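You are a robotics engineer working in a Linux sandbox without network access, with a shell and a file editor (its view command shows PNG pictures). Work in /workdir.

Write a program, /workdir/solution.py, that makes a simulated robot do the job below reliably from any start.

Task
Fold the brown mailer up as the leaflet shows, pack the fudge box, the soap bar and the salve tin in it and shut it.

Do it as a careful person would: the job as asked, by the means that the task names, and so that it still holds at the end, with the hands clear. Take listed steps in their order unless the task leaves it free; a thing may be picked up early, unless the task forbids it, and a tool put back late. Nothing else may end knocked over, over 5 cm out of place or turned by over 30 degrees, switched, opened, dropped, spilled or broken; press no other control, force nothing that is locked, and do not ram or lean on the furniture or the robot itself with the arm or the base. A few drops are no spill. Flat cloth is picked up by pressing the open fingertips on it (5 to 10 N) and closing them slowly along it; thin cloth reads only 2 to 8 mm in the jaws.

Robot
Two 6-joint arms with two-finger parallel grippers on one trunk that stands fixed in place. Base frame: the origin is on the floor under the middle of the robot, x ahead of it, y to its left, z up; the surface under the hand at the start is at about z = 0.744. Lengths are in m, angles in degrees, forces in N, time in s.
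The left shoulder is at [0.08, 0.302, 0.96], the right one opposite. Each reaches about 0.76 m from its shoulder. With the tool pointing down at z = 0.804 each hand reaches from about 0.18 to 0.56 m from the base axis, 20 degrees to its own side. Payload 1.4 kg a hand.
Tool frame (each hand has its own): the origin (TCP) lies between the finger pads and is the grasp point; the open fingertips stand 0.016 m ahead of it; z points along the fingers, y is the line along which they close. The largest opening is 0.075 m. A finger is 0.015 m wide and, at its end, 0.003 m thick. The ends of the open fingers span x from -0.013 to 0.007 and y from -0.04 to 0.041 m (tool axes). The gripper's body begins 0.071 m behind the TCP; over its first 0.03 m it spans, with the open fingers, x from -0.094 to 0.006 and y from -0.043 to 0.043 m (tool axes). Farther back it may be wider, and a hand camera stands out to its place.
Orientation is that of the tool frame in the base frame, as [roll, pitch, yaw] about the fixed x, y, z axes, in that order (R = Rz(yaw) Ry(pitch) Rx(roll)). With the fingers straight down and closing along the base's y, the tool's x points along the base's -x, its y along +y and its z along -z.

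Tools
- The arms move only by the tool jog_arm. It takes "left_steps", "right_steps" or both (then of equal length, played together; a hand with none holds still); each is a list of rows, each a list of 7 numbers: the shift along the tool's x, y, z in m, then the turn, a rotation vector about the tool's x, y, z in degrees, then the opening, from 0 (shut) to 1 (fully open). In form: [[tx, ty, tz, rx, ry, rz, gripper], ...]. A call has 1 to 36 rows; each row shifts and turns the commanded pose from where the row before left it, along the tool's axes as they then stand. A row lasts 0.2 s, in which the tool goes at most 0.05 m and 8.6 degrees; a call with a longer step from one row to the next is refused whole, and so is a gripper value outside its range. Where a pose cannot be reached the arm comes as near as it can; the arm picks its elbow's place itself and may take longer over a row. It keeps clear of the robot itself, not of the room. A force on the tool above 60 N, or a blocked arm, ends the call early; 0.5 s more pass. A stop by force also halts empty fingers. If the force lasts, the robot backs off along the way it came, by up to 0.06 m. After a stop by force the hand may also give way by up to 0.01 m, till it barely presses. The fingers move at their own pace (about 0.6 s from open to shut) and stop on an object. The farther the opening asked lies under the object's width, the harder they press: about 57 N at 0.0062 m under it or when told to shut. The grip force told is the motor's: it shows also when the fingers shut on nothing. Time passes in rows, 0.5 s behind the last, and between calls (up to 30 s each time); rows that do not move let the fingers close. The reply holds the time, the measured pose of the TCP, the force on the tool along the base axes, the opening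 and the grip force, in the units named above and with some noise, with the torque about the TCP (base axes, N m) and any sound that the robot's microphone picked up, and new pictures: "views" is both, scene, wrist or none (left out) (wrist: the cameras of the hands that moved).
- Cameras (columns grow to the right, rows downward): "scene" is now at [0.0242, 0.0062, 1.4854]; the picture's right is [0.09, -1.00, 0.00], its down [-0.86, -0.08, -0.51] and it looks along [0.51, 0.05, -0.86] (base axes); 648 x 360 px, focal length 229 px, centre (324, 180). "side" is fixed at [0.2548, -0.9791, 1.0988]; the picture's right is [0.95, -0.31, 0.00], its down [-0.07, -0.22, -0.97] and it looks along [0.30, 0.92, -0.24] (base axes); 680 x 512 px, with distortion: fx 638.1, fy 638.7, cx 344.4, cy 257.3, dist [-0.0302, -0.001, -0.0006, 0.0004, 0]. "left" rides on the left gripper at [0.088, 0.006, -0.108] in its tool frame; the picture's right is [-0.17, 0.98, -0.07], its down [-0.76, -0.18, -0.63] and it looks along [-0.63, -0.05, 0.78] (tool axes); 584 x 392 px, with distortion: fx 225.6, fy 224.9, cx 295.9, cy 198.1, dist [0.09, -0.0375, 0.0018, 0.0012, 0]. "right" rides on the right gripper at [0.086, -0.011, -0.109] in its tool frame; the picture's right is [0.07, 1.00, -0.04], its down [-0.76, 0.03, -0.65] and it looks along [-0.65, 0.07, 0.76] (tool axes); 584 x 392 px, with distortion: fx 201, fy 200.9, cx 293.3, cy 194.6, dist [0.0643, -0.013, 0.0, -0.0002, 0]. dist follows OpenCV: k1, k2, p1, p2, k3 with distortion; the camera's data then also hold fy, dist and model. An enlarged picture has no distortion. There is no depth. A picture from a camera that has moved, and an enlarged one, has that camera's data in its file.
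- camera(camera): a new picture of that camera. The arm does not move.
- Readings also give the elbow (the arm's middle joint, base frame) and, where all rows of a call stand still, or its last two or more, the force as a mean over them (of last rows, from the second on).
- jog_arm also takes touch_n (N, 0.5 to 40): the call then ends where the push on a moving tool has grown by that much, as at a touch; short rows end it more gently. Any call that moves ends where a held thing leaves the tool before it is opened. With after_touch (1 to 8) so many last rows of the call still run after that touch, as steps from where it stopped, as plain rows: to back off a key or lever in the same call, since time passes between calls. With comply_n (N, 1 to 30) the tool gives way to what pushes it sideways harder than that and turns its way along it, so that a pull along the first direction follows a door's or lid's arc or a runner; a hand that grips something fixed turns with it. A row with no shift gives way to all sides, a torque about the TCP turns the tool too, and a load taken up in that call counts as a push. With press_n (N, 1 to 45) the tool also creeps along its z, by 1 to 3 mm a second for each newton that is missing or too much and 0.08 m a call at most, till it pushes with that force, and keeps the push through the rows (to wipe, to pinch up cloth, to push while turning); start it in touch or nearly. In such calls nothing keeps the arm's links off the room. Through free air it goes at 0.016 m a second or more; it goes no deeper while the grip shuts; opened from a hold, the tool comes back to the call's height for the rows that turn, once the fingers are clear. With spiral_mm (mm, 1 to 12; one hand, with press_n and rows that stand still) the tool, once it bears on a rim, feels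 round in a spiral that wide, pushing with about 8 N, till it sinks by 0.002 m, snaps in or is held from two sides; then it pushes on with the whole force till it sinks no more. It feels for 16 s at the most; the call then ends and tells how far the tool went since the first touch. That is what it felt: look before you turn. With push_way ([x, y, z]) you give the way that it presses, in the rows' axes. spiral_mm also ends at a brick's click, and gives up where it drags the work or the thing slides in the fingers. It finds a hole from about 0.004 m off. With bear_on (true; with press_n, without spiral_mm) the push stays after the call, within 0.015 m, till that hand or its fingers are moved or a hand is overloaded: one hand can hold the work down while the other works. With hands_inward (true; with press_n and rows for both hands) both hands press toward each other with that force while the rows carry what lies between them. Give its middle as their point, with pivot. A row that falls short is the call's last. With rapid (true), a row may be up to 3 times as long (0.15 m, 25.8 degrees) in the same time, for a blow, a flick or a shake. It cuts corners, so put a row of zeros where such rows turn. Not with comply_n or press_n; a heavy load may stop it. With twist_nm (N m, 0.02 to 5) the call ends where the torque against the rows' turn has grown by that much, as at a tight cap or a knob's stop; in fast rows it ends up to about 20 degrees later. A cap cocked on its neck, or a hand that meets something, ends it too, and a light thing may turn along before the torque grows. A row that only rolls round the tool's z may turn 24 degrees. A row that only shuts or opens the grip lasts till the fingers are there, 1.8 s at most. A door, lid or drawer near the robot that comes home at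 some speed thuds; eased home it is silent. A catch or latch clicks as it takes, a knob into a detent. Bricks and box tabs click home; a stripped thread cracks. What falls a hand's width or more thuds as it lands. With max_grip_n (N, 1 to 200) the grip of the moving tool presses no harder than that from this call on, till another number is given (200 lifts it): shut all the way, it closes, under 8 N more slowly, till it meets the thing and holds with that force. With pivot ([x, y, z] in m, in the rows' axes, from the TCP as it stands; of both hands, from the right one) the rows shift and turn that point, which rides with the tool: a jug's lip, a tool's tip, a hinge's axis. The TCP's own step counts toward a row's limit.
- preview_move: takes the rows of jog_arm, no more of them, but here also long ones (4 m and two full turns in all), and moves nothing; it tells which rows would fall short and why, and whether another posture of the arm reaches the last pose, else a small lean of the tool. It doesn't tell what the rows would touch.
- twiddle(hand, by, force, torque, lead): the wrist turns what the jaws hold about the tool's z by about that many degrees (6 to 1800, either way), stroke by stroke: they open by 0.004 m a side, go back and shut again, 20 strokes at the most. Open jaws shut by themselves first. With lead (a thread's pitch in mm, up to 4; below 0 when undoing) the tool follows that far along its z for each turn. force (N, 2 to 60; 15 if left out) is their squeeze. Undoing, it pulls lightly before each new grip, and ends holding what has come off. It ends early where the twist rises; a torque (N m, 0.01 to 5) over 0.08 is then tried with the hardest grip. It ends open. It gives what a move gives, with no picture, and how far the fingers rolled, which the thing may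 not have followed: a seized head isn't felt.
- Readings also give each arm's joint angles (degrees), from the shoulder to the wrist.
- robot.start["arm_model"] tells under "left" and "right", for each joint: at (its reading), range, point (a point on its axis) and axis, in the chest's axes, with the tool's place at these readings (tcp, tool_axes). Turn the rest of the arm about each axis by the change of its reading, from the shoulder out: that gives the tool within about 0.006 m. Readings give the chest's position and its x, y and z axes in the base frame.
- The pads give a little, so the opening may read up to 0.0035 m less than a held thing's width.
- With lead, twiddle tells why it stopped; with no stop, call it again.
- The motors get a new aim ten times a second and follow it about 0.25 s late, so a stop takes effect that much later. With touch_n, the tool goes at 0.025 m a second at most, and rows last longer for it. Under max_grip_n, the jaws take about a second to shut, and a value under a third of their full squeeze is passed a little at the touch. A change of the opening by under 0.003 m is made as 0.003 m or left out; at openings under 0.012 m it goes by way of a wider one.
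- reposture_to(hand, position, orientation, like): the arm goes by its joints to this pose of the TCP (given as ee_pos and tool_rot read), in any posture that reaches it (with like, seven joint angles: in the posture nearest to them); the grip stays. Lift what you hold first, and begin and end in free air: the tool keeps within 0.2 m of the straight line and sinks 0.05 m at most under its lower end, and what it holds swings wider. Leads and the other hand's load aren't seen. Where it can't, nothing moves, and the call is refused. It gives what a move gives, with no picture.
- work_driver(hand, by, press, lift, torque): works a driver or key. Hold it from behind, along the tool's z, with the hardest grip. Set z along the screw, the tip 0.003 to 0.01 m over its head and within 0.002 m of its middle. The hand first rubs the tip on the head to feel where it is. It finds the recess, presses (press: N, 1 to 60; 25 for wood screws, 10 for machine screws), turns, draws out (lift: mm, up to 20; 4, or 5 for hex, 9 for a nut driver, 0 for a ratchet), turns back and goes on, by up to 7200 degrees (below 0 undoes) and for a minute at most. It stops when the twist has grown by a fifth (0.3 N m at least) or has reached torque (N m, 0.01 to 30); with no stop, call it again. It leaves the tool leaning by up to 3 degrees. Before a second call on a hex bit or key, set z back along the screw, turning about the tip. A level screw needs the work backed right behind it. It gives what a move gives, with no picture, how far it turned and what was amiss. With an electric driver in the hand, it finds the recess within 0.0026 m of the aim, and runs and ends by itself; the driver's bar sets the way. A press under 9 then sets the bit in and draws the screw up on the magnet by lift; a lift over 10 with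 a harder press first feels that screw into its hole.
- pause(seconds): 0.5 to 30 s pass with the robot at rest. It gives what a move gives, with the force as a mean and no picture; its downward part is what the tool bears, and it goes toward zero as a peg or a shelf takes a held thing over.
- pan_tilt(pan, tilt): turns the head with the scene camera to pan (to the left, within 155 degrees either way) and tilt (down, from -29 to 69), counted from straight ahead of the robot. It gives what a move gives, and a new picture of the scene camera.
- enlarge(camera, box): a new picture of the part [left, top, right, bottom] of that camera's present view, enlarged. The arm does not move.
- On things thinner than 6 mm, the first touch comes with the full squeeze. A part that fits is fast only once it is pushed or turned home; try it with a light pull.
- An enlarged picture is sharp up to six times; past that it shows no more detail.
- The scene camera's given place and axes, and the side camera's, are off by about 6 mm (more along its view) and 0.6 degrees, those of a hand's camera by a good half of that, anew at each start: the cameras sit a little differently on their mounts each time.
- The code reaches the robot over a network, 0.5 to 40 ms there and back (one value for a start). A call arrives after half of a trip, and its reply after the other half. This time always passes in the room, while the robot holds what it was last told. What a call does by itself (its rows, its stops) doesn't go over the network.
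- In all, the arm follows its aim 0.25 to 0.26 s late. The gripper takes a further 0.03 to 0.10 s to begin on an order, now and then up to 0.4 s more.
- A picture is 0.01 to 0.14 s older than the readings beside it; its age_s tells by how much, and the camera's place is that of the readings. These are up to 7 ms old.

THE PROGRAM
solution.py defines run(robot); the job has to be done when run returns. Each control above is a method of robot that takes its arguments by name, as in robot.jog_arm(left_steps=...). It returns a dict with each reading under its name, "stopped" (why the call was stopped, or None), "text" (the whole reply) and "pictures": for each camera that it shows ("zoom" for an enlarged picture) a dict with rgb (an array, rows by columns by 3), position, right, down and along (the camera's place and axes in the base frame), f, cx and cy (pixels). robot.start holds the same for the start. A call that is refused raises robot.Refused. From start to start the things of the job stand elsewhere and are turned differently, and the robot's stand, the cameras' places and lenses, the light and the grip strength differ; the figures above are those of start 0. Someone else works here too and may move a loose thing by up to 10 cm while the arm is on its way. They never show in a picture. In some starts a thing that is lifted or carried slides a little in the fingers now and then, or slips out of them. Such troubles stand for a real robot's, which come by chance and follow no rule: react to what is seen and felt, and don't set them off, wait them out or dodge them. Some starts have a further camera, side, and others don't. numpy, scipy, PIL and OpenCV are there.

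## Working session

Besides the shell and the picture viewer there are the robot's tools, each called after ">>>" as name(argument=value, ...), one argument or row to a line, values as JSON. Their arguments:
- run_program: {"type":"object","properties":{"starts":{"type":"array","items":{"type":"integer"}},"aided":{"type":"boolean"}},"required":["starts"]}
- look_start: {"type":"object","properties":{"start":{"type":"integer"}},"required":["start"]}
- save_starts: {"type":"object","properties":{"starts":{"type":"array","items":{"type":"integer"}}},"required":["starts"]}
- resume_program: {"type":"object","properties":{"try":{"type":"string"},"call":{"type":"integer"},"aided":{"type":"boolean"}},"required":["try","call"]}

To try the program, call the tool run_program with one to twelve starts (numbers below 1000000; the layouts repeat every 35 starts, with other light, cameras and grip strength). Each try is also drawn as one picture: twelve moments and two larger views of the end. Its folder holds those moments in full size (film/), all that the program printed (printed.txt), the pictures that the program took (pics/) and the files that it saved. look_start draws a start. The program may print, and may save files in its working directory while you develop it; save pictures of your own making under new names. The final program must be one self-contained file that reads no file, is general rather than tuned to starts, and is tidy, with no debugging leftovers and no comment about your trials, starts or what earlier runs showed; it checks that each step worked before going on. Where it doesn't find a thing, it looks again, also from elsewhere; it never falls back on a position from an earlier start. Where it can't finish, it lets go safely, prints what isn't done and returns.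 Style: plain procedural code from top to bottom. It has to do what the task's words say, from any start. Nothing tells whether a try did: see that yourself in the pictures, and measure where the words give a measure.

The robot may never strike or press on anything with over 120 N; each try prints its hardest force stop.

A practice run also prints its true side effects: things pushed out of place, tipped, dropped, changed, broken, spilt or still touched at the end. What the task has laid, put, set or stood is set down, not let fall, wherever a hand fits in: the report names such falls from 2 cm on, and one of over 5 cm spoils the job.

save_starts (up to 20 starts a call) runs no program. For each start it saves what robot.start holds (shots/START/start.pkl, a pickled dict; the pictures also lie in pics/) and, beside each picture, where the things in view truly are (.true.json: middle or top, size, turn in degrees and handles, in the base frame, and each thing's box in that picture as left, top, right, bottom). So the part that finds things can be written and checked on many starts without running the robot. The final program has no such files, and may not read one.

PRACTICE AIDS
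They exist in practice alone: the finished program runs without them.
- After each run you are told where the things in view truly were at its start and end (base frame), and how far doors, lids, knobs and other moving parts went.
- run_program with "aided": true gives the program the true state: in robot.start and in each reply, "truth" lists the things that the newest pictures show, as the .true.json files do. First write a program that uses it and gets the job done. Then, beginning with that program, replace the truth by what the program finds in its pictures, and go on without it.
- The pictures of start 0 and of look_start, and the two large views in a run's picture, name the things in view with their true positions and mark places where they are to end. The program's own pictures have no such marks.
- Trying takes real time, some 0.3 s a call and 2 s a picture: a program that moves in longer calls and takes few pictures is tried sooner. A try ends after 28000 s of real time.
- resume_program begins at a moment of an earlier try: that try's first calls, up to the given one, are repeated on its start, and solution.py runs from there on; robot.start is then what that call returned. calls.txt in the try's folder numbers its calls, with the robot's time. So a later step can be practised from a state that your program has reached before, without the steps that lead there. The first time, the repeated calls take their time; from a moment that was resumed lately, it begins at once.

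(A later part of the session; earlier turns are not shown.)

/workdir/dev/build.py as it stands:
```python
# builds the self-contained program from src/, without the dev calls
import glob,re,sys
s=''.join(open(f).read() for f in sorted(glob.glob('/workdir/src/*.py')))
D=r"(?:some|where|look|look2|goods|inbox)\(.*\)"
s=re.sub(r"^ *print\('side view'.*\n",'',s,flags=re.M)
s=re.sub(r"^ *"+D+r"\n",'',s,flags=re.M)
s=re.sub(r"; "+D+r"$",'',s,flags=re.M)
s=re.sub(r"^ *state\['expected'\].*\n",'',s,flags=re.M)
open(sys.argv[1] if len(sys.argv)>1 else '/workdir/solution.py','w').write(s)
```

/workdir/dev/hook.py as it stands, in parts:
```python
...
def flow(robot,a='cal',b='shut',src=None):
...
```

```bash
cd /workdir && cat src/d_lay.py src/c_items.py
```

```text
# ---------------------------------------------------------------- laying the blank square before the robot

def on(x, y, z):
    """A place on the mailer, in mm, as a point in the room."""
    return carry(state['mailer'], mm(x, y, z))


def raised(T, height):
    return pose(mm(0, 0, height)) @ T


def aside(hand, T):
    """A tool pose, moved out to the hand's own side of the work and turned as the arm turns."""
    tip, foot = carry(T, TIP), (0.06, 0.3 * SIDE[hand], 0)
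    out = np.array([np.clip(tip[0], 0.35, 0.42), SIDE[hand] * max(0.28, SIDE[hand] * tip[1]), tip[2]])
    return tool_at(out, turn(Z, heading(out - foot) - heading(tip - foot)) @ T[:3, :3])


def travel(targets, floor=110, gap=None):
    """Take hands to their poses. They turn beside the work, so many mm over the table, and come in from there."""
    paths = {}
    for hand, T in targets.items():
        start = aside(hand, state[hand]['aim']['pose'])
        paths[hand] = [stop(start)] + swing(hand, aside(hand, T), state['table'] + floor / 1000, gap, start) + [stop(T)]
    move(paths, spin=80)


def stand_by(*hands):
    """Hands wait beside the work, out of the scene camera's view of it."""
    move({hand: [stop(aside(hand, state[hand]['aim']['pose']))] for hand in hands})


def lift_off(*hands):
    """Hands stop pressing, where they have got to, and rise."""
    move({hand: [stop(tool_pose(hand)), stop(raised(tool_pose(hand), 95))] for hand in hands}, speed=0.12)


def can_go(hand, T, margin=6):
    """Whether the arm gets to a tool pose, and the hand keeps off the leaflet there, which leans back."""
    corners = carry(T, HAND_CORNERS)
    corners[:, 0] -= 0.3 * (corners[:, 2] - state['table'])
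    return look_up('room', corners).min() > 0.012 and leeway(hand, T) > margin


def grip_pose(place, pitch, roll=0):
    """The tool pose that grips an item across its width, the fingers pitched toward its x."""
    R = place[:3, :3] @ turn(X, roll) @ axes((sin(pitch), 0, -cos(pitch)), x=-X)
    return tool_at(carry(place, mm(0, 0, -5)), R, TIP - mm(0, 0, 8))


def choose_grip(name, place, pitches):
    """The best hand, turn of the item's pose, pitch and roll for gripping it there; None if it is out of reach."""
    others = [item_corners(other, item['pose'], item['size']) for other, item in state['goods'].items() if other != name]
    turns = range(0, 360, 20) if name == 'salve tin' else (0, 180, 12, -12, 168, 192)
    hand, options = 'left' if place[1, 3] > 0 else 'right', []
    for yaw, pitch, roll in [(yaw, pitch, roll) for yaw in turns for pitch in pitches for roll in (0, 10, -10)]:
        T = grip_pose(place @ pose(axes=turn(Z, yaw)), pitch, roll)
        if can_go(hand, T, 5) and can_go(hand, raised(T, 60), 5):
            fingers = carry(T, mm(*[(x, y, z) for y in (-42, 42) for x, z in ((4, -5), (-3, 16), (-25, 0))]))
            crowded = sum(cv2.pointPolygonTest(cv2.convexHull(np.float32(corners[:, :2])), tuple(point[:2]), True) > -0.004
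                          for corners in others for point in fingers)
            askew = (roll != 0) + (name != 'salve tin' and yaw % 180 != 0)
            options.append((20 * crowded + 25 * askew + abs(pitch - 15) / 4 - min(leeway(hand, T), 30), yaw, pitch, roll))
    return (hand, *min(options)[1:]) if options else None


def fly(hand, T, gap=None, **options):
    """Take a hand over the table to a pose beside the mailer."""
    return move({hand: swing(hand, T, state['table'] + 0.055, gap)}, speed=0.25, spin=70, **options)


def pick_up(name, pitches):
    """Grip an item and raise it. Returns the hand, the item's pose and the grip's; None if that didn't work."""
    for _ in range(4):
        place = state['goods'][name]['pose']
        choice = choose_grip(name, place, pitches)
        if choice is None:
            return None
        hand, yaw, pitch, roll = choice
        place = place @ pose(axes=turn(Z, yaw))
        fly(hand, raised(grip_pose(place, pitch, roll), 55), 75, wait=0.6, views='wrist')
        item = see_item(name, *hand_camera(hand), distance_to(place[:, 3]) < 0.15)
        if item is None:
            return None
        state['goods'][name] = item
        turned = wrap(2 * heading(place[:3, :3].T @ item['pose'][:3, 0])) / 2 * (name != 'salve tin')
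        if np.linalg.norm(offset(place, item['pose'])[0]) < 0.02 and abs(turned) < 12:
            break
    else:
        return None
    place = pose(item['pose'][:3, 3], turn(Z, turned + wrap(2 * yaw) / 2 * (name != 'salve tin')) @ place[:3, :3])
    grip = grip_pose(place, pitch, roll)
    move({hand: [stop(raised(grip, 40), min(75, 1000 * item['size'][1] + 22)), stop(raised(grip, 8)), stop(grip)]}, speed=0.1)
    move({hand: [stop(grip, 0)]}, wait=1.4, max_grip_n=10)
    width = opening(hand)
    state['carrying'] = (hand, grip) if abs(width - item['size'][1]) < 0.008 else None
    if state['carrying'] and move({hand: [stop(raised(grip, 10)), stop(raised(grip, 40))]}, speed=0.08):
        if abs(opening(hand) - width) < 0.003:
            item['size'] = item['size'] * (width + 0.001) / item['size'][1]
            return hand, place, grip
    open_and_rise(hand, 75)
    return None


def open_and_rise(hand, gap, height=60):
    state['carrying'] = None
    T = state[hand]['aim']['pose']
    move({hand: [stop(T, gap)] * 4 + [stop(raised(T, 10)), stop(raised(T, height))]}, speed=0.12, max_grip_n=200)


def set_down(hand, T, height=60, slack=8):
    """Lower what the hand carries till it stands, and let go. False if it slipped out before."""
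    held = move({hand: [stop(raised(T, up)) for up in (14, 8, 4, 1, -2)]}, speed=0.1)
    open_and_rise(hand, 1000 * opening(hand) + slack, height)
    return held


HUB = np.array([0.396, 0.036])     # where the middle of the blank lies while it is turned
ANY_PITCH, PACKING_PITCH = (0, 15, 32, 45), (35,)


def elbow_room(points):
    """How far the middle of an item lies from where it would be in the way of the folding."""
    behind_tuck = carry(wall_place(), mm(10, 325, 0))[:2]
    return np.minimum(np.linalg.norm(points[..., :2] - HUB, axis=-1) - 0.33,
                      np.linalg.norm(points[..., :2] - behind_tuck, axis=-1) - 0.115)


def free_places(name, side):
    """Poses on the table, near ones first, where an item is out of the way and easy to take again."""
    grid = table_grid(CELL) + TALL * Z
    needs = [state['inside'] - 0.075, state['room'] - 0.06, side * grid[..., 1] - 0.1]
    needs += [distance_to(item['pose'][:, 3]) - 0.115 for other, item in state['goods'].items() if other != name]
    wishes = [2 * elbow_room(grid), elbow_room(grid) - 0.04, state['room'] - 0.12, distance_to(on(0, 60, 0)) - 0.32,
              grid[..., 0] - 0.3, 0.56 - grid[..., 0]]
    cost = distance_to(state['goods'][name]['pose'][:, 3]) - 200 * np.minimum(needs, 0).sum(0) - 8 * np.minimum(wishes, 0).sum(0)
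    spots = grid[::3, ::3].reshape(-1, 3)[cost[::3, ::3].argsort(None)[:12]]
    return [pose(spot, turn(Z, yaw)) for spot in spots for yaw in (0, 20, -20, 40, -40, 60, -60, 90, -90)]


def put_aside(name):
    """Move an item to where it is out of the way and can be gripped as the packing needs."""
    taken = pick_up(name, ANY_PITCH)
    if taken is not None:
        hand, place, grip = taken
        for spot in free_places(name, SIDE[hand]) + [pose(place[:3, 3])]:
            goal = spot @ pose(axes=place[:3, :3])
            T = goal @ inverse(place) @ grip
            if can_go(hand, T) and can_go(hand, raised(T, 60)) and any(
                    can_go(hand, grip_pose(goal @ pose(axes=turn(Z, yaw)), PACKING_PITCH[0]), 15) for yaw in (0, 180)):
                break
        if fly(hand, raised(T, 40)):
            set_down(hand, T)
        else:
            open_and_rise(hand, 75)
    find_item(name)


def clear_table():
    """Find the goods, and move those aside that lie where the mailer is folded."""
    for name in GOODS:
        find_item(name)
    for name in sorted(GOODS, key=lambda name: -abs(state['goods'][name]['pose'][1, 3])):
        for _ in range(4):
            if elbow_room(state['goods'][name]['pose'][:3, 3]) < 0:
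                put_aside(name)


MIDDLE = mm(0, 60, 0)      # the flat blank's centre of friction
SPREAD = 0.141             # how far from there the friction acts, in the mean


def edge_pushes():
    """Pushes on the blank's straight edges: the fingertip's place, the edge's outward direction, the push's way."""
    roomy = ~np.any([within(name, EDGE_POINTS + 0.016 * EDGE_OUTWARD, 0.012) for name in PANELS], 0)
    straight = np.all([np.any([within(name, EDGE_POINTS + s * np.cross(Z, EDGE_OUTWARD), 0.002) for name in PANELS], 0)
                       for s in (-0.013, 0.013)], 0)
    return [((EDGE_POINTS[i] + 0.004 * EDGE_OUTWARD[i]) * (1, 1, 0), EDGE_OUTWARD[i], turn(Z, slant) @ -EDGE_OUTWARD[i])
            for i in np.flatnonzero(roomy & straight)[::2] for slant in (-18, 0, 18)]


def pushed(point, push, far):
    """How the blank moves, in its own frame, when a fingertip pushes a point of it so far."""
    rate = np.cross(point - MIDDLE, push)[2] / SPREAD ** 2 + 1e-6
    pivot = MIDDLE + np.cross(Z, push) / rate
    return about(pivot, Z, np.degrees(np.sign(rate) * far / np.linalg.norm(point - pivot)))


def glides(hand, T, ahead):
    """Whether fingertips that bear on the table slide that way, and don't dig in as the soft joints give."""
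    if carry(T, SHUT_HAND_CORNERS)[:, 2].min() < state['table'] + 0.013:
        return False
    frames = links(hand, true_angles(hand, T))
    up, drag = (torques(hand, frames, carry(frames[-1], TIP), force) for force in (Z, ahead))
    return (up * (up - 2.6 * drag) / STIFFNESS).sum() > 0


def pushing_poses(track):
    """A hand and its tool poses that take the shut fingertips along a track on the table; None if none does."""
    for hand in sorted(HANDS, key=lambda hand: -SIDE[hand] * track[:, 1].mean()):
        outs = (track - (0.06, 0.3 * SIDE[hand], 0)) * (1, 1, 0)
        for roll, least in ((85, 5), (45, 0), (0, 0), (85, -15), (45, -12), (105, 42), (98, 47)):
            tilts = np.clip(250 * (np.linalg.norm(outs, axis=1) + 0.044 * cos(roll) - 0.47), least, 55)
            poses = [tool_at(point, axes(out * sin(tilt) - Z * cos(tilt), x=-out) @ turn(Z, -SIDE[hand] * roll))
                     for point, out, tilt in zip(track, unit(outs), tilts)]
            if (SIDE[hand] * track[:, 1] > -0.03).all() and all(
                    glides(hand, T, ahead) and can_go(hand, T, 8) and can_go(hand, raised(T, 60), 8)
                    for T, ahead in zip(poses, unit(np.gradient(track, axis=0)))):
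                return hand, poses
    return None


def plan_push(goal, in_vain):
    """The push that brings the blank nearest to a pose, as a hand and its tool poses; None if none helps."""
    def cost(place):
        far = np.linalg.norm(carry(place, MIDDLE) - carry(goal, MIDDLE))
        return np.hypot(far + 5 * far ** 2, 0.005 * wrap(heading(place[:, 0]) - heading(goal[:, 0]))) + 5 * far ** 2

    def safety(place):
        outline = carry(place, EDGE_POINTS[::3])
        return min(look_up('room', outline).min() - 0.025, look_up('inside', carry(place, MIDDLE)) - 0.08,
                   outline[:, 0].min() - 0.15, 0)

    start = state['mailer']
    options = [(cost(start @ pushed(point, push, far)) + 0.1 * far, point, outward, push, far)
               for point, outward, push in edge_pushes() for far in (0.012, 0.022, 0.035, 0.05, 0.07, 0.1, 0.13, 0.17, 0.21)]
    for after, point, outward, push, far in sorted(options, key=lambda option: option[0]):
        if after > cost(start):
            break
        if any(np.linalg.norm(carry(start, point) - spot) < 0.05 for spot in in_vain):
            continue
        places = [start @ pushed(point, push, u) for u in np.linspace(0, far, 2 + int(far / 0.03))]
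        track = np.array([carry(start, point + 0.012 * outward)] + [carry(place, point) for place in places])
        apart = min(np.linalg.norm(track - item['pose'][:3, 3], axis=1).min() for item in state['goods'].values())
        if apart > 0.08 and look_up('inside', track).min() > 0.015 and min(map(safety, places)) > safety(start) - 0.004:
            found = pushing_poses(track)
            if found is not None:
                state['expected'] = places[-1]
                return found
    return None


def push_blank(hand, poses):
    """Shut fingertips land on the table beside the blank and slide along their poses, unless they stick."""
    ways = unit(np.gradient([carry(T, TIP) for T in poses], axis=0))
    path = [stop(raised(T, -1), force=1.1 * ahead - 1.2 * Z) for T, ahead in zip(poses, ways)]
    travel({hand: raised(poses[0], 55)}, floor=55, gap=0)
    move({hand: [stop(raised(poses[0], up)) for up in (14, 6, 1, -3, -5)] + path[1:3]}, speed=0.1)
    for i in range(3, len(path), 2):
        if np.linalg.norm(lag(hand)) < 0.018:
            move({hand: path[i:i + 2]}, speed=0.1)
    back = pose(-0.005 * ways[-1]) @ tool_pose(hand)
    move({hand: [stop(back, force=-Z), stop(raised(back, 5)), stop(raised(back, 70))]}, speed=0.15)
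    stand_by(hand)


def wall_place():
    """Where the mailer lies while its front and back walls are folded: side on, a flap toward each hand."""
    return pose((*HUB, state['table']), turn(Z, -14)) @ pose(-MIDDLE)


def box_place(x=0.41, yaw=-90):
    """Where the mailer stands from then on: its front toward the robot."""
    return pose((x, 0, state['table']), turn(Z, yaw))


def astray(goal):
    """How far the mailer is from a pose, where 1 is a centimetre or three degrees."""
    shift, spin = np.linalg.norm(offset(state['mailer'] @ pose(MIDDLE), goal @ pose(MIDDLE)), axis=1)
    return max(shift / 0.01, np.degrees(spin) / 3)


def lay_square():
    """Push the flat blank, stroke by stroke, to where its front and back walls are folded."""
    in_vain = []
    locate_blank()
    for stroke in range(30):
        before = state['mailer']
        plan = plan_push(wall_place(), in_vain) if astray(wall_place()) > 1 + stroke / 30 else None
        if plan is None:
            break
        push_blank(*plan)
        locate_blank()
        in_vain = in_vain + [carry(plan[1][1], TIP)] if astray(before) < 0.6 else []
    require(astray(wall_place()) < 2.5, 'the flat mailer cannot be laid square')


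# ---------------------------------------------------------------- finding the goods

CELL = 0.005
TALL = 0.02
GOODS = {   # usual length and width; hue, greenness and lightness as in tint_doubt(), and how much these vary
    'fudge box': {'size': (0.09, 0.042), 'tint': (0.45, 0.0, 0.95), 'spread': (0.22, 0.06, 0.3)},
    'soap bar': {'size': (0.07, 0.045), 'tint': (0.5, 0.22, 0.55), 'spread': (0.2, 0.09, 0.3)},
    'salve tin': {'size': (0.052, 0.052), 'tint': (1.6, 0.25, 0.7), 'spread': (0.6, 0.2, 0.35)},
}


def disc(radius, hole=0):
    far = np.hypot(*np.mgrid[-radius:radius + 1, -radius:radius + 1])
    return ((far <= radius) & (far >= hole)).astype(np.uint8)


def averaged(image, stencil):
    return cv2.filter2D(image.astype(np.float32), -1, stencil / stencil.sum())


def bluish(rgb):
    return (warmth(rgb) < -0.025) & (rgb[..., 2] - rgb[..., 0] > 6)


def tints(rgb, table):
    """Red over blue against the table's, green over both, and lightness against the table's."""
    own, relative = np.log(rgb + 4), np.log((rgb + 4) / (table + 4))
    return np.stack([relative @ (1, 0, -1), own @ (-0.6, 1, -0.4), relative[..., 1]], -1)


def tint_doubt(name, rgb, table):
    return (((tints(rgb, table) - GOODS[name]['tint']) / GOODS[name]['spread']) ** 2).sum(-1)


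def item_corners(name, place, size):
    angles = np.arange(0, 360, 20)
    ring = np.c_[cos(angles), sin(angles)] if name == 'salve tin' else np.array([(1, 1), (-1, 1), (-1, -1), (1, -1)])
    return carry(place, [(*corner, z) for corner in ring * size / 2 for z in (0, -0.8 * TALL)])


def fit_item(name, picture, camera, rough):
    """The pose of an item's top and its size, from its outline against the table, and the doubt about them."""
    camera, angles, middle = inverse(rough) @ camera, np.arange(0, 360, 5), np.zeros(3)
    lens = camera[:3, 3]
    blur = max(0.001, 0.5 * np.linalg.norm(lens) / picture['f'])
    for _ in range(3):
        rays = middle + np.c_[cos(angles), sin(angles), 0 * angles][:, None] * np.arange(0, 0.08, 0.0007)[:, None]
        rgb = colours_at(picture, pixels(picture, camera, rays))
        if not bluish(rgb[:, 75:]).any():
            return {'doubt': np.inf}
        table, colour = np.median(rgb[:, 75:][bluish(rgb[:, 75:])], 0), rgb[:, :20].mean((0, 1))
        limits = np.clip(tints(colour, table) * (0.5, 0, 0.65), (0.15, 9, 0.33), (0.6, 9, 9))
        bare = averaged((tints(rgb, table) < limits).all(-1) | (rgb[..., 1] < 0.3 * table[1]), np.ones((1, 9))) > 0.5
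        rim = rays[np.arange(len(rays)), bare.argmax(1)][bare.any(1) & ~bare[:, 0]]
        if len(rim) < 30:
            return {'doubt': np.inf}
        middle = (np.percentile(rim, 8, 0) + np.percentile(rim, 92, 0)) / 2

    def shape(v):
        return nudge([v[0], v[1], 0, 0, 0, v[2]]), np.array(GOODS[name]['size']) * (1 + np.clip(v[3], -0.3, 0.3))

    def outside(v, points):
        corners = item_corners(name, *shape(v))
        flat = (lens + (corners - lens) * lens[2] / (lens[2] - corners[:, 2:]))[:, :2]
        hull = flat[cv2.convexHull(flat.astype(np.float32), returnPoints=False).ravel()]
        outward = unit((np.roll(hull, -1, 0) - hull) @ [[0, -1], [1, 0]])
        return (points[..., :2] @ outward.T - (hull * outward).sum(1)).max(-1)

    def misses(v):
        return np.r_[outside(v, rim) / blur - 0.4, 20 * v[3]]

    fit = min((least_squares(misses, (*middle[:2], yaw, 0), loss='cauchy', x_scale=(0.01, 0.01, 0.3, 0.1), ftol=1e-3,
                             max_nfev=30) for yaw in (0, 0.8, 1.6, 2.4)), key=lambda fit: fit.cost)
    goes_on = np.abs(np.log((rgb[np.abs(outside(fit.x, rays) - 0.008) < 0.003] + 4) / (colour + 4))).max(1) < 0.22
    return {'name': name, 'pose': rough @ shape(fit.x)[0], 'size': shape(fit.x)[1],
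            'doubt': tint_doubt(name, colour, table) + (len(angles) - (np.abs(fit.fun) < 2).sum()) / 4
            + (fit.x[3] / 0.1) ** 2 + 60 * goes_on.sum() / (len(goes_on) + 1)}


def see_item(name, picture, camera, region, enlarge=False):
    """Try the places in a region that have an item's colour and the table round them; None if it is at none."""
    grid = table_grid(CELL) + TALL * Z
    rgb = colours_at(picture, pixels(picture, camera, grid))
    weight = bluish(rgb)[..., None] + np.full(3, 0.001)
    table = averaged(rgb * weight, disc(20, 10)) / averaged(weight, disc(20, 10))
    bare = bluish(rgb) & (tints(rgb, table) < (0.25, 9, 0.45)).all(-1)
    ringed = averaged(bare, disc(14, 10))
    doubt = tint_doubt(name, averaged(rgb, disc(3)), table) + 40 * averaged(bare, disc(4))
    doubt = np.where(region & (ringed > 0.3), doubt + 30 * np.maximum(0.8 - ringed, 0) ** 2, np.inf)
    best = {'doubt': 13}
    for _ in range(6):
        if doubt.min() > 20 or best['doubt'] < 5:
            break
        spot = grid[np.unravel_index(doubt.argmin(), doubt.shape)]
        doubt[np.linalg.norm(grid - spot, axis=2) < 0.04] = np.inf
        view = close_up(spot, 0.11) if enlarge else (picture, camera)
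        fit = min((fit_item(kind, *view, pose(spot)) for kind in GOODS), key=lambda fit: fit['doubt'])
        if fit['doubt'] < best['doubt'] and fit['name'] == name:
            best = fit
    return best if 'pose' in best else None


def distance_to(point):
    return np.linalg.norm(table_grid(CELL)[..., :2] - point[:2], axis=2)


def look_up(chart, points):
    """The values of a chart of the table at points."""
    cells = np.clip(np.round((np.asarray(points)[..., :2] + (0, 0.9)) / CELL).astype(int), 0, np.array(state[chart].shape) - 1)
    return state[chart][cells[..., 0], cells[..., 1]]


def chart_table():
    """Chart how far inside the table's edge each place lies, and how far from the leaflet and the wall."""
    picture, camera = scene_picture()
    grid = table_grid(CELL)
    rgb = cv2.blur(colours_at(picture, pixels(picture, camera, grid)), (3, 3))
    blank = np.any([within(name, carry(inverse(state['mailer']), grid), 0.012) for name in PANELS], 0)
    usual = np.median(rgb[(distance_to(on(0, 60, 0)) < 0.3) & bluish(rgb)], 0)
    blue = ((warmth(rgb) < 0.45 * warmth(usual)) & (rgb[..., 2] > 0.3 * usual[2])).astype(np.uint8)
    _, parts, sizes, _ = cv2.connectedComponentsWithStats(cv2.morphologyEx(blue, cv2.MORPH_OPEN, disc(4)))
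    blue = ((parts > 0) & (sizes[parts, cv2.CC_STAT_AREA] > 1500)).astype(np.uint8)
    top = cv2.fillConvexPoly(0 * blue, cv2.convexHull(cv2.findNonZero(blue)), 1)
    blocked = ((blue == 0) & ~blank & (top.cumsum(0) > 16)).astype(np.uint8)
    parts = cv2.connectedComponents(cv2.morphologyEx(blocked, cv2.MORPH_OPEN, disc(3)))[1]
    blocked = (parts > 0) & np.isin(parts, parts[-1])
    state.update(inside=CELL * cv2.distanceTransform(top, cv2.DIST_L2, 5),
                 room=CELL * cv2.distanceTransform((~blocked).astype(np.uint8), cv2.DIST_L2, 5))


def find_item(name):
    """Look for an item with the scene camera, and if it isn't seen, with the hands' cameras."""
    region = cv2.dilate(state['inside'], disc(14)) > 0
    park()
    item = see_item(name, *scene_picture(), region, enlarge=True)
    for hand, x, y in [(hand, x, y) for hand in HANDS for x, y in ((0.33, 0.45), (0.33, 0.2), (0.48, 0.3))]:
        if item is None:
            T = tool_at((x, SIDE[hand] * y, state['table'] + 0.2), axes((2.5 * (x - 0.33), 0, -1), x=-X))
            move({hand: swing(hand, T, state['table'] + 0.18)}, speed=0.35, spin=80, wait=0.4, views='wrist')
            item = see_item(name, *hand_camera(hand), region & (state['room'] > 0))
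            park()
    require(item is not None, f'the {name} cannot be found')
    state['goods'][name] = item
```

```bash
cd /workdir; cat dev/S.sh dev/L.sh
```

```text
#!/bin/bash
# S.sh 115 : one-screen summary of a batch
for d in /workdir/runs/$1*; do echo "== $(basename $d) $(grep SAVED $d/log.txt | sed 's/SAVED //; s/ at call /@/; s/ t=.*//' | tr '\n' ' ') $(grep SAVED $d/log.txt | tail -1 | sed 's/.* t=/t=/')"; grep -E "NOTE|^Not done" $d/log.txt | grep -v "click" | sed 's/hand out of reach, approached as far as the arm can//; s/(1 is at the shoulder)//' | cut -c1-150 | head -${2:-4}; grep " goods \[" $d/log.txt | tail -1; tail -3 $d/log.txt | grep "^  *bw\|^  *[a-z]*=" | tail -1; done
#!/bin/bash
# L.sh run [from] [to] [width]; W=1 keeps the where lines
sed -n "/${2:-.}/,/${3:-NEVER}/p" /workdir/runs/$1/log.txt | grep -v "N.\] None" | { [ -n "$W" ] && cat || grep -v " at \["; } | sed 's/ q \[.*//; s/  */ /g; s/ [a-z]*=-\?0\b//g; s/ real=.*//; s/ true $//; s/array//g; s/fold_//' | cut -c1-${4:-170}
```

```bash
cd /workdir && cat > solution.py <<'E'
exec(open('/workdir/dev/hook.py').read())
def run(robot): flow(robot)
E
cp solution.py dev/sol_flow.py; python3 dev/build.py /tmp/s.py && python3 -m py_compile /tmp/s.py && python3 -m pyflakes /tmp/s.py 2>&1 | head; nproc
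```

```text
python3.13: No module named pyflakes
2
```

>>> run_program(
  starts=[76,77,80,82,87,88,89,90,92,93,94,95],
  aided=true,
)

```text
start 76: the program ran to its end; ended at 861 s after 595 calls; force stops 0; side effects: none; picture: runs/123_start76/film.png
truly, at the start (base frame, m): brown mailer middle [0.397, 0.009, 0.734], turned -66.0 degrees; fudge box middle [0.573, 0.34, 0.743], turned 180.0 degrees; brown mailer inside top [0.4, 0.011, 0.736], turned -66.0 degrees; soap bar middle [0.447, 0.308, 0.743], turned 122.0 degrees; salve tin middle [0.372, -0.271, 0.742], turned -60.0 degrees; brown mailer right front ear middle [0.364, -0.138, 0.734], turned to -0.0 degrees (shut 90.0, open 0.0); brown mailer front wall middle [0.313, -0.028, 0.734], turned to 0.0 degrees (shut 90.0, open 0.0); brown mailer left inner wall middle [0.314, 0.194, 0.734], turned to 0.0 degrees (shut 90.0, open 0.0); brown mailer left wall top middle [0.328, 0.161, 0.734], turned to 0.0 degrees (shut 90.0, open 0.0); brown mailer left back ear middle [0.429, 0.157, 0.734], turned to 0.0 degrees (shut 90.0, open 0.0); brown mailer left outer wall middle [0.343, 0.129, 0.734], turned to -0.0 degrees (shut 90.0, open 0.0); brown mailer right outer wall middle [0.45, -0.11, 0.734], turned to -0.0 degrees (shut 90.0, open 0.0); brown mailer left lid wing middle [0.517, 0.185, 0.734], turned to 0.0 degrees (shut 90.0, open 0.0); brown mailer right wall top middle [0.465, -0.143, 0.734], turned to 0.0 degrees (shut 90.0, open 0.0); brown mailer right inner wall middle [0.479, -0.175, 0.734], turned to 0.0 degrees (shut 90.0, open 0.0); brown mailer left front ear middle [0.265, 0.083, 0.734], turned to -0.0 degrees (shut 90.0, open 0.0)
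truly, at the end (base frame, m): brown mailer middle [0.414, -0.004, 0.734], turned -92.0 degrees; fudge box middle [0.558, 0.412, 0.743], turned 180.0 degrees; brown mailer inside top [0.418, -0.004, 0.736], turned -92.0 degrees; soap bar middle [0.362, 0.395, 0.743], turned 123.0 degrees; salve tin middle [0.346, -0.339, 0.742], turned -59.0 degrees
truly, parts that move: brown mailer right front ear turns from 90 (shut) to 0 (open) degrees: -0 at the start, -73.5 to 161 on the way, 93.2 at the end; brown mailer front wall turns from 90 (shut) to 0 (open) degrees: 0 at the start, 0 to 159.8 on the way, 90.9 at the end; brown mailer left inner wall turns from 90 (shut) to 0 (open) degrees: 0 at the start, 0 to 134.5 on the way, 88.7 at the end; brown mailer left wall top turns from 90 (shut) to 0 (open) degrees: 0 at the start, 0 to 91.5 on the way, 90.7 at the end; brown mailer left back ear turns from 90 (shut) to 0 (open) degrees: 0 at the start, -73.5 to 151.5 on the way, 89.5 at the end; brown mailer left outer wall turns from 90 (shut) to 0 (open) degrees: -0 at the start, -0 to 90.5 on the way, 89.6 at the end; brown mailer right outer wall turns from 90 (shut) to 0 (open) degrees: -0 at the start, -0 to 90.8 on the way, 51.5 at the end; brown mailer left lid wing turns from 90 (shut) to 0 (open) degrees: 0 at the start, 0 to 0.2 on the way, 0.2 at the end
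FAILED box 408 t=560 RuntimeError('the tabs of the right wall did not click home') ['fold_sides:147', 'latch_side:138']
FAILED box 457 t=646 RuntimeError('the right front ear does not stay in') ['fold_sides:145', 'raise_side:78', 'set_ears:60']
FAILED box 588 t=850 RuntimeError('the right front ear does not stay in') ['fold_sides:145', 'raise_side:78', 'set_ears:60']

start 77: the program ran to its end; ended at 730 s after 485 calls; force stops 0; side effects: none; picture: runs/123_start77/film.png
truly, at the start (base frame, m): brown mailer middle [0.43, -0.096, 0.749], turned 6.0 degrees; fudge box middle [0.646, 0.25, 0.758], turned -129.0 degrees; brown mailer inside top [0.429, -0.092, 0.751], turned 6.0 degrees; soap bar middle [0.499, 0.264, 0.758], turned -7.0 degrees; salve tin middle [0.378, -0.332, 0.757], turned 83.0 degrees; brown mailer left front ear middle [0.319, -0.199, 0.749], turned to -0.0 degrees (shut 90.0, open 0.0); brown mailer left lid wing middle [0.299, 0.073, 0.749], turned to 0.0 degrees (shut 90.0, open 0.0); brown mailer lid middle [0.41, 0.084, 0.749], turned to -0.0 degrees (shut 90.0, open 0.0); brown mailer left outer wall middle [0.3, -0.11, 0.749], turned to -0.0 degrees (shut 90.0, open 0.0); brown mailer front wall middle [0.44, -0.187, 0.749], turned to 0.0 degrees (shut 90.0, open 0.0); brown mailer tuck flap middle [0.4, 0.17, 0.749], turned to -0.0 degrees (shut 90.0, open 0.0); brown mailer left wall top middle [0.264, -0.114, 0.749], turned to 0.0 degrees (shut 90.0, open 0.0); brown mailer left back ear middle [0.299, -0.02, 0.749], turned to 0.0 degrees (shut 90.0, open 0.0); brown mailer left inner wall middle [0.229, -0.118, 0.749], turned to 0.0 degrees (shut 90.0, open 0.0); brown mailer back wall middle [0.42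, -0.005, 0.749], turned to -0.0 degrees (shut 90.0, open 0.0); brown mailer right lid wing middle [0.52, 0.097, 0.749], turned to 0.0 degrees (shut 90.0, open 0.0)
truly, at the end (base frame, m): brown mailer middle [0.413, -0.003, 0.749], turned -89.0 degrees; fudge box middle [0.431, 0.446, 0.758], turned -128.0 degrees; brown mailer inside top [0.417, -0.003, 0.751], turned -89.0 degrees; soap bar middle [0.557, 0.422, 0.758], turned -6.0 degrees; salve tin middle [0.378, -0.332, 0.757], turned 83.0 degrees
truly, parts that move: brown mailer left front ear turns from 90 (shut) to 0 (open) degrees: -0 at the start, -76.2 to 159.1 on the way, 90.6 at the end; brown mailer left lid wing turns from 90 (shut) to 0 (open) degrees: 0 at the start, 0 to 0.3 on the way, 0.3 at the end; brown mailer lid turns from 90 (shut) to 0 (open) degrees: -0 at the start, -20.8 to 3.2 on the way, -6.6 at the end; brown mailer left outer wall turns from 90 (shut) to 0 (open) degrees: -0 at the start, -0 to 90.4 on the way, 51.4 at the end; brown mailer front wall turns from 90 (shut) to 0 (open) degrees: 0 at the start, 0 to 160.7 on the way, 92.3 at the end; brown mailer tuck flap turns from 90 (shut) to 0 (open) degrees: -0 at the start, -0 to 41.5 on the way, 18.1 at the end; brown mailer left wall top turns from 90 (shut) to 0 (open) degrees: 0 at the start, 0 to 13.2 on the way, 4.6 at the end; brown mailer left back ear turns from 90 (shut) to 0 (open) degrees: 0 at the start, -68.9 to 152.5 on the way, 88.1 at the end
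FAILED box 316 t=449 RuntimeError('the tabs of the left wall did not click home') ['fold_sides:147', 'latch_side:138']
FAILED box 396 t=580 RuntimeError('the left front ear does not stay in') ['fold_sides:145', 'raise_side:78', 'set_ears:60']
FAILED box 478 t=719 RuntimeError('the left front ear does not stay in') ['fold_sides:145', 'raise_side:78', 'set_ears:60']

start 80: the program ran to its end; ended at 703 s after 494 calls; force stops 0; side effects: none; picture: runs/123_start80/film.png
truly, at the start (base frame, m): brown mailer middle [0.33, -0.006, 0.735], turned -120.0 degrees; fudge box middle [0.667, 0.114, 0.743], turned 141.0 degrees; brown mailer inside top [0.334, -0.008, 0.737], turned -120.0 degrees; soap bar middle [0.417, 0.366, 0.743], turned 162.0 degrees; salve tin middle [0.387, -0.34, 0.744], turned -169.0 degrees; brown mailer right outer wall middle [0.266, -0.12, 0.735], turned to -0.0 degrees (shut 90.0, open 0.0); brown mailer right back ear middle [0.349, -0.156, 0.735], turned to 0.0 degrees (shut 90.0, open 0.0); brown mailer right wall top middle [0.248, -0.151, 0.735], turned to 0.0 degrees (shut 90.0, open 0.0); brown mailer back wall middle [0.41, -0.051, 0.735], turned to -0.0 degrees (shut 90.0, open 0.0); brown mailer right inner wall middle [0.231, -0.182, 0.735], turned to 0.0 degrees (shut 90.0, open 0.0); brown mailer right front ear middle [0.192, -0.067, 0.735], turned to -0.0 degrees (shut 90.0, open 0.0); brown mailer right lid wing middle [0.434, -0.192, 0.735], turned to 0.0 degrees (shut 90.0, open 0.0); brown mailer left front ear middle [0.312, 0.144, 0.735], turned to -0.0 degrees (shut 90.0, open 0.0); brown mailer front wall middle [0.251, 0.039, 0.735], turned to 0.0 degrees (shut 90.0, open 0.0); brown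 mailer lid middle [0.488, -0.095, 0.735], turned to -0.0 degrees (shut 90.0, open 0.0); brown mailer left outer wall middle [0.395, 0.108, 0.735], turned to -0.0 degrees (shut 90.0, open 0.0)
truly, at the end (base frame, m): brown mailer middle [0.411, -0.01, 0.735], turned -92.0 degrees; fudge box middle [0.553, 0.412, 0.743], turned 141.0 degrees; brown mailer inside top [0.415, -0.01, 0.737], turned -92.0 degrees; soap bar middle [0.402, 0.428, 0.743], turned 162.0 degrees; salve tin middle [0.387, -0.34, 0.744], turned -169.0 degrees
truly, parts that move: brown mailer right outer wall turns from 90 (shut) to 0 (open) degrees: -0 at the start, -0 to 0.6 on the way, 0.2 at the end; brown mailer right back ear turns from 90 (shut) to 0 (open) degrees: 0 at the start, -72.8 to 152.3 on the way, 87.8 at the end; brown mailer right wall top turns from 90 (shut) to 0 (open) degrees: 0 at the start, -0.4 to 0 on the way, -0.2 at the end; brown mailer back wall turns from 90 (shut) to 0 (open) degrees: -0 at the start, -0 to 160.7 on the way, 83.8 at the end; brown mailer right inner wall turns from 90 (shut) to 0 (open) degrees: 0 at the start, 0 to 0.4 on the way, 0.3 at the end; brown mailer right front ear turns from 90 (shut) to 0 (open) degrees: -0 at the start, -73.4 to 154.5 on the way, 88.9 at the end; brown mailer right lid wing turns from 90 (shut) to 0 (open) degrees: 0 at the start, 0 to 0.1 on the way, -0 at the end; brown mailer left front ear turns from 90 (shut) to 0 (open) degrees: -0 at the start, -73.4 to 153.9 on the way, 89 at the end
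FAILED box 360 t=501 RuntimeError('the tabs of the left wall did not click home') ['fold_sides:147', 'latch_side:138']
FAILED box 440 t=619 RuntimeError('the left back ear does not stay in') ['fold_sides:145', 'raise_side:78', 'set_ears:60']
FAILED box 487 t=692 RuntimeError('the left back ear does not stay in') ['fold_sides:145', 'raise_side:78', 'set_ears:60']

start 82: the program ran to its end; ended at 759 s after 501 calls; force stops 1, the hardest at 60 N; side effects: none; picture: runs/123_start82/film.png
truly, at the start (base frame, m): brown mailer middle [0.455, -0.061, 0.736], turned -107.0 degrees; fudge box middle [0.453, 0.235, 0.745], turned -136.0 degrees; brown mailer inside top [0.459, -0.062, 0.738], turned -107.0 degrees; soap bar middle [0.633, 0.269, 0.745], turned -46.0 degrees; salve tin middle [0.394, -0.505, 0.744], turned 43.0 degrees; brown mailer right front ear middle [0.333, -0.151, 0.736], turned to -0.0 degrees (shut 90.0, open 0.0); brown mailer right wall top middle [0.406, -0.221, 0.736], turned to 0.0 degrees (shut 90.0, open 0.0); brown mailer right inner wall middle [0.396, -0.254, 0.736], turned to 0.0 degrees (shut 90.0, open 0.0); brown mailer right outer wall middle [0.417, -0.186, 0.736], turned to -0.0 degrees (shut 90.0, open 0.0); brown mailer right back ear middle [0.506, -0.203, 0.736], turned to 0.0 degrees (shut 90.0, open 0.0); brown mailer front wall middle [0.368, -0.034, 0.736], turned to 0.0 degrees (shut 90.0, open 0.0); brown mailer back wall middle [0.543, -0.088, 0.736], turned to -0.0 degrees (shut 90.0, open 0.0); brown mailer right lid wing middle [0.597, -0.22, 0.736], turned to 0.0 degrees (shut 90.0, open 0.0); brown mailer left front ear middle [0.404, 0.081, 0.736], turned to -0.0 degrees (shut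 90.0, open 0.0); brown mailer lid middle [0.629, -0.114, 0.736], turned to -0.0 degrees (shut 90.0, open 0.0); brown mailer left outer wall middle [0.493, 0.064, 0.736], turned to -0.0 degrees (shut 90.0, open 0.0)
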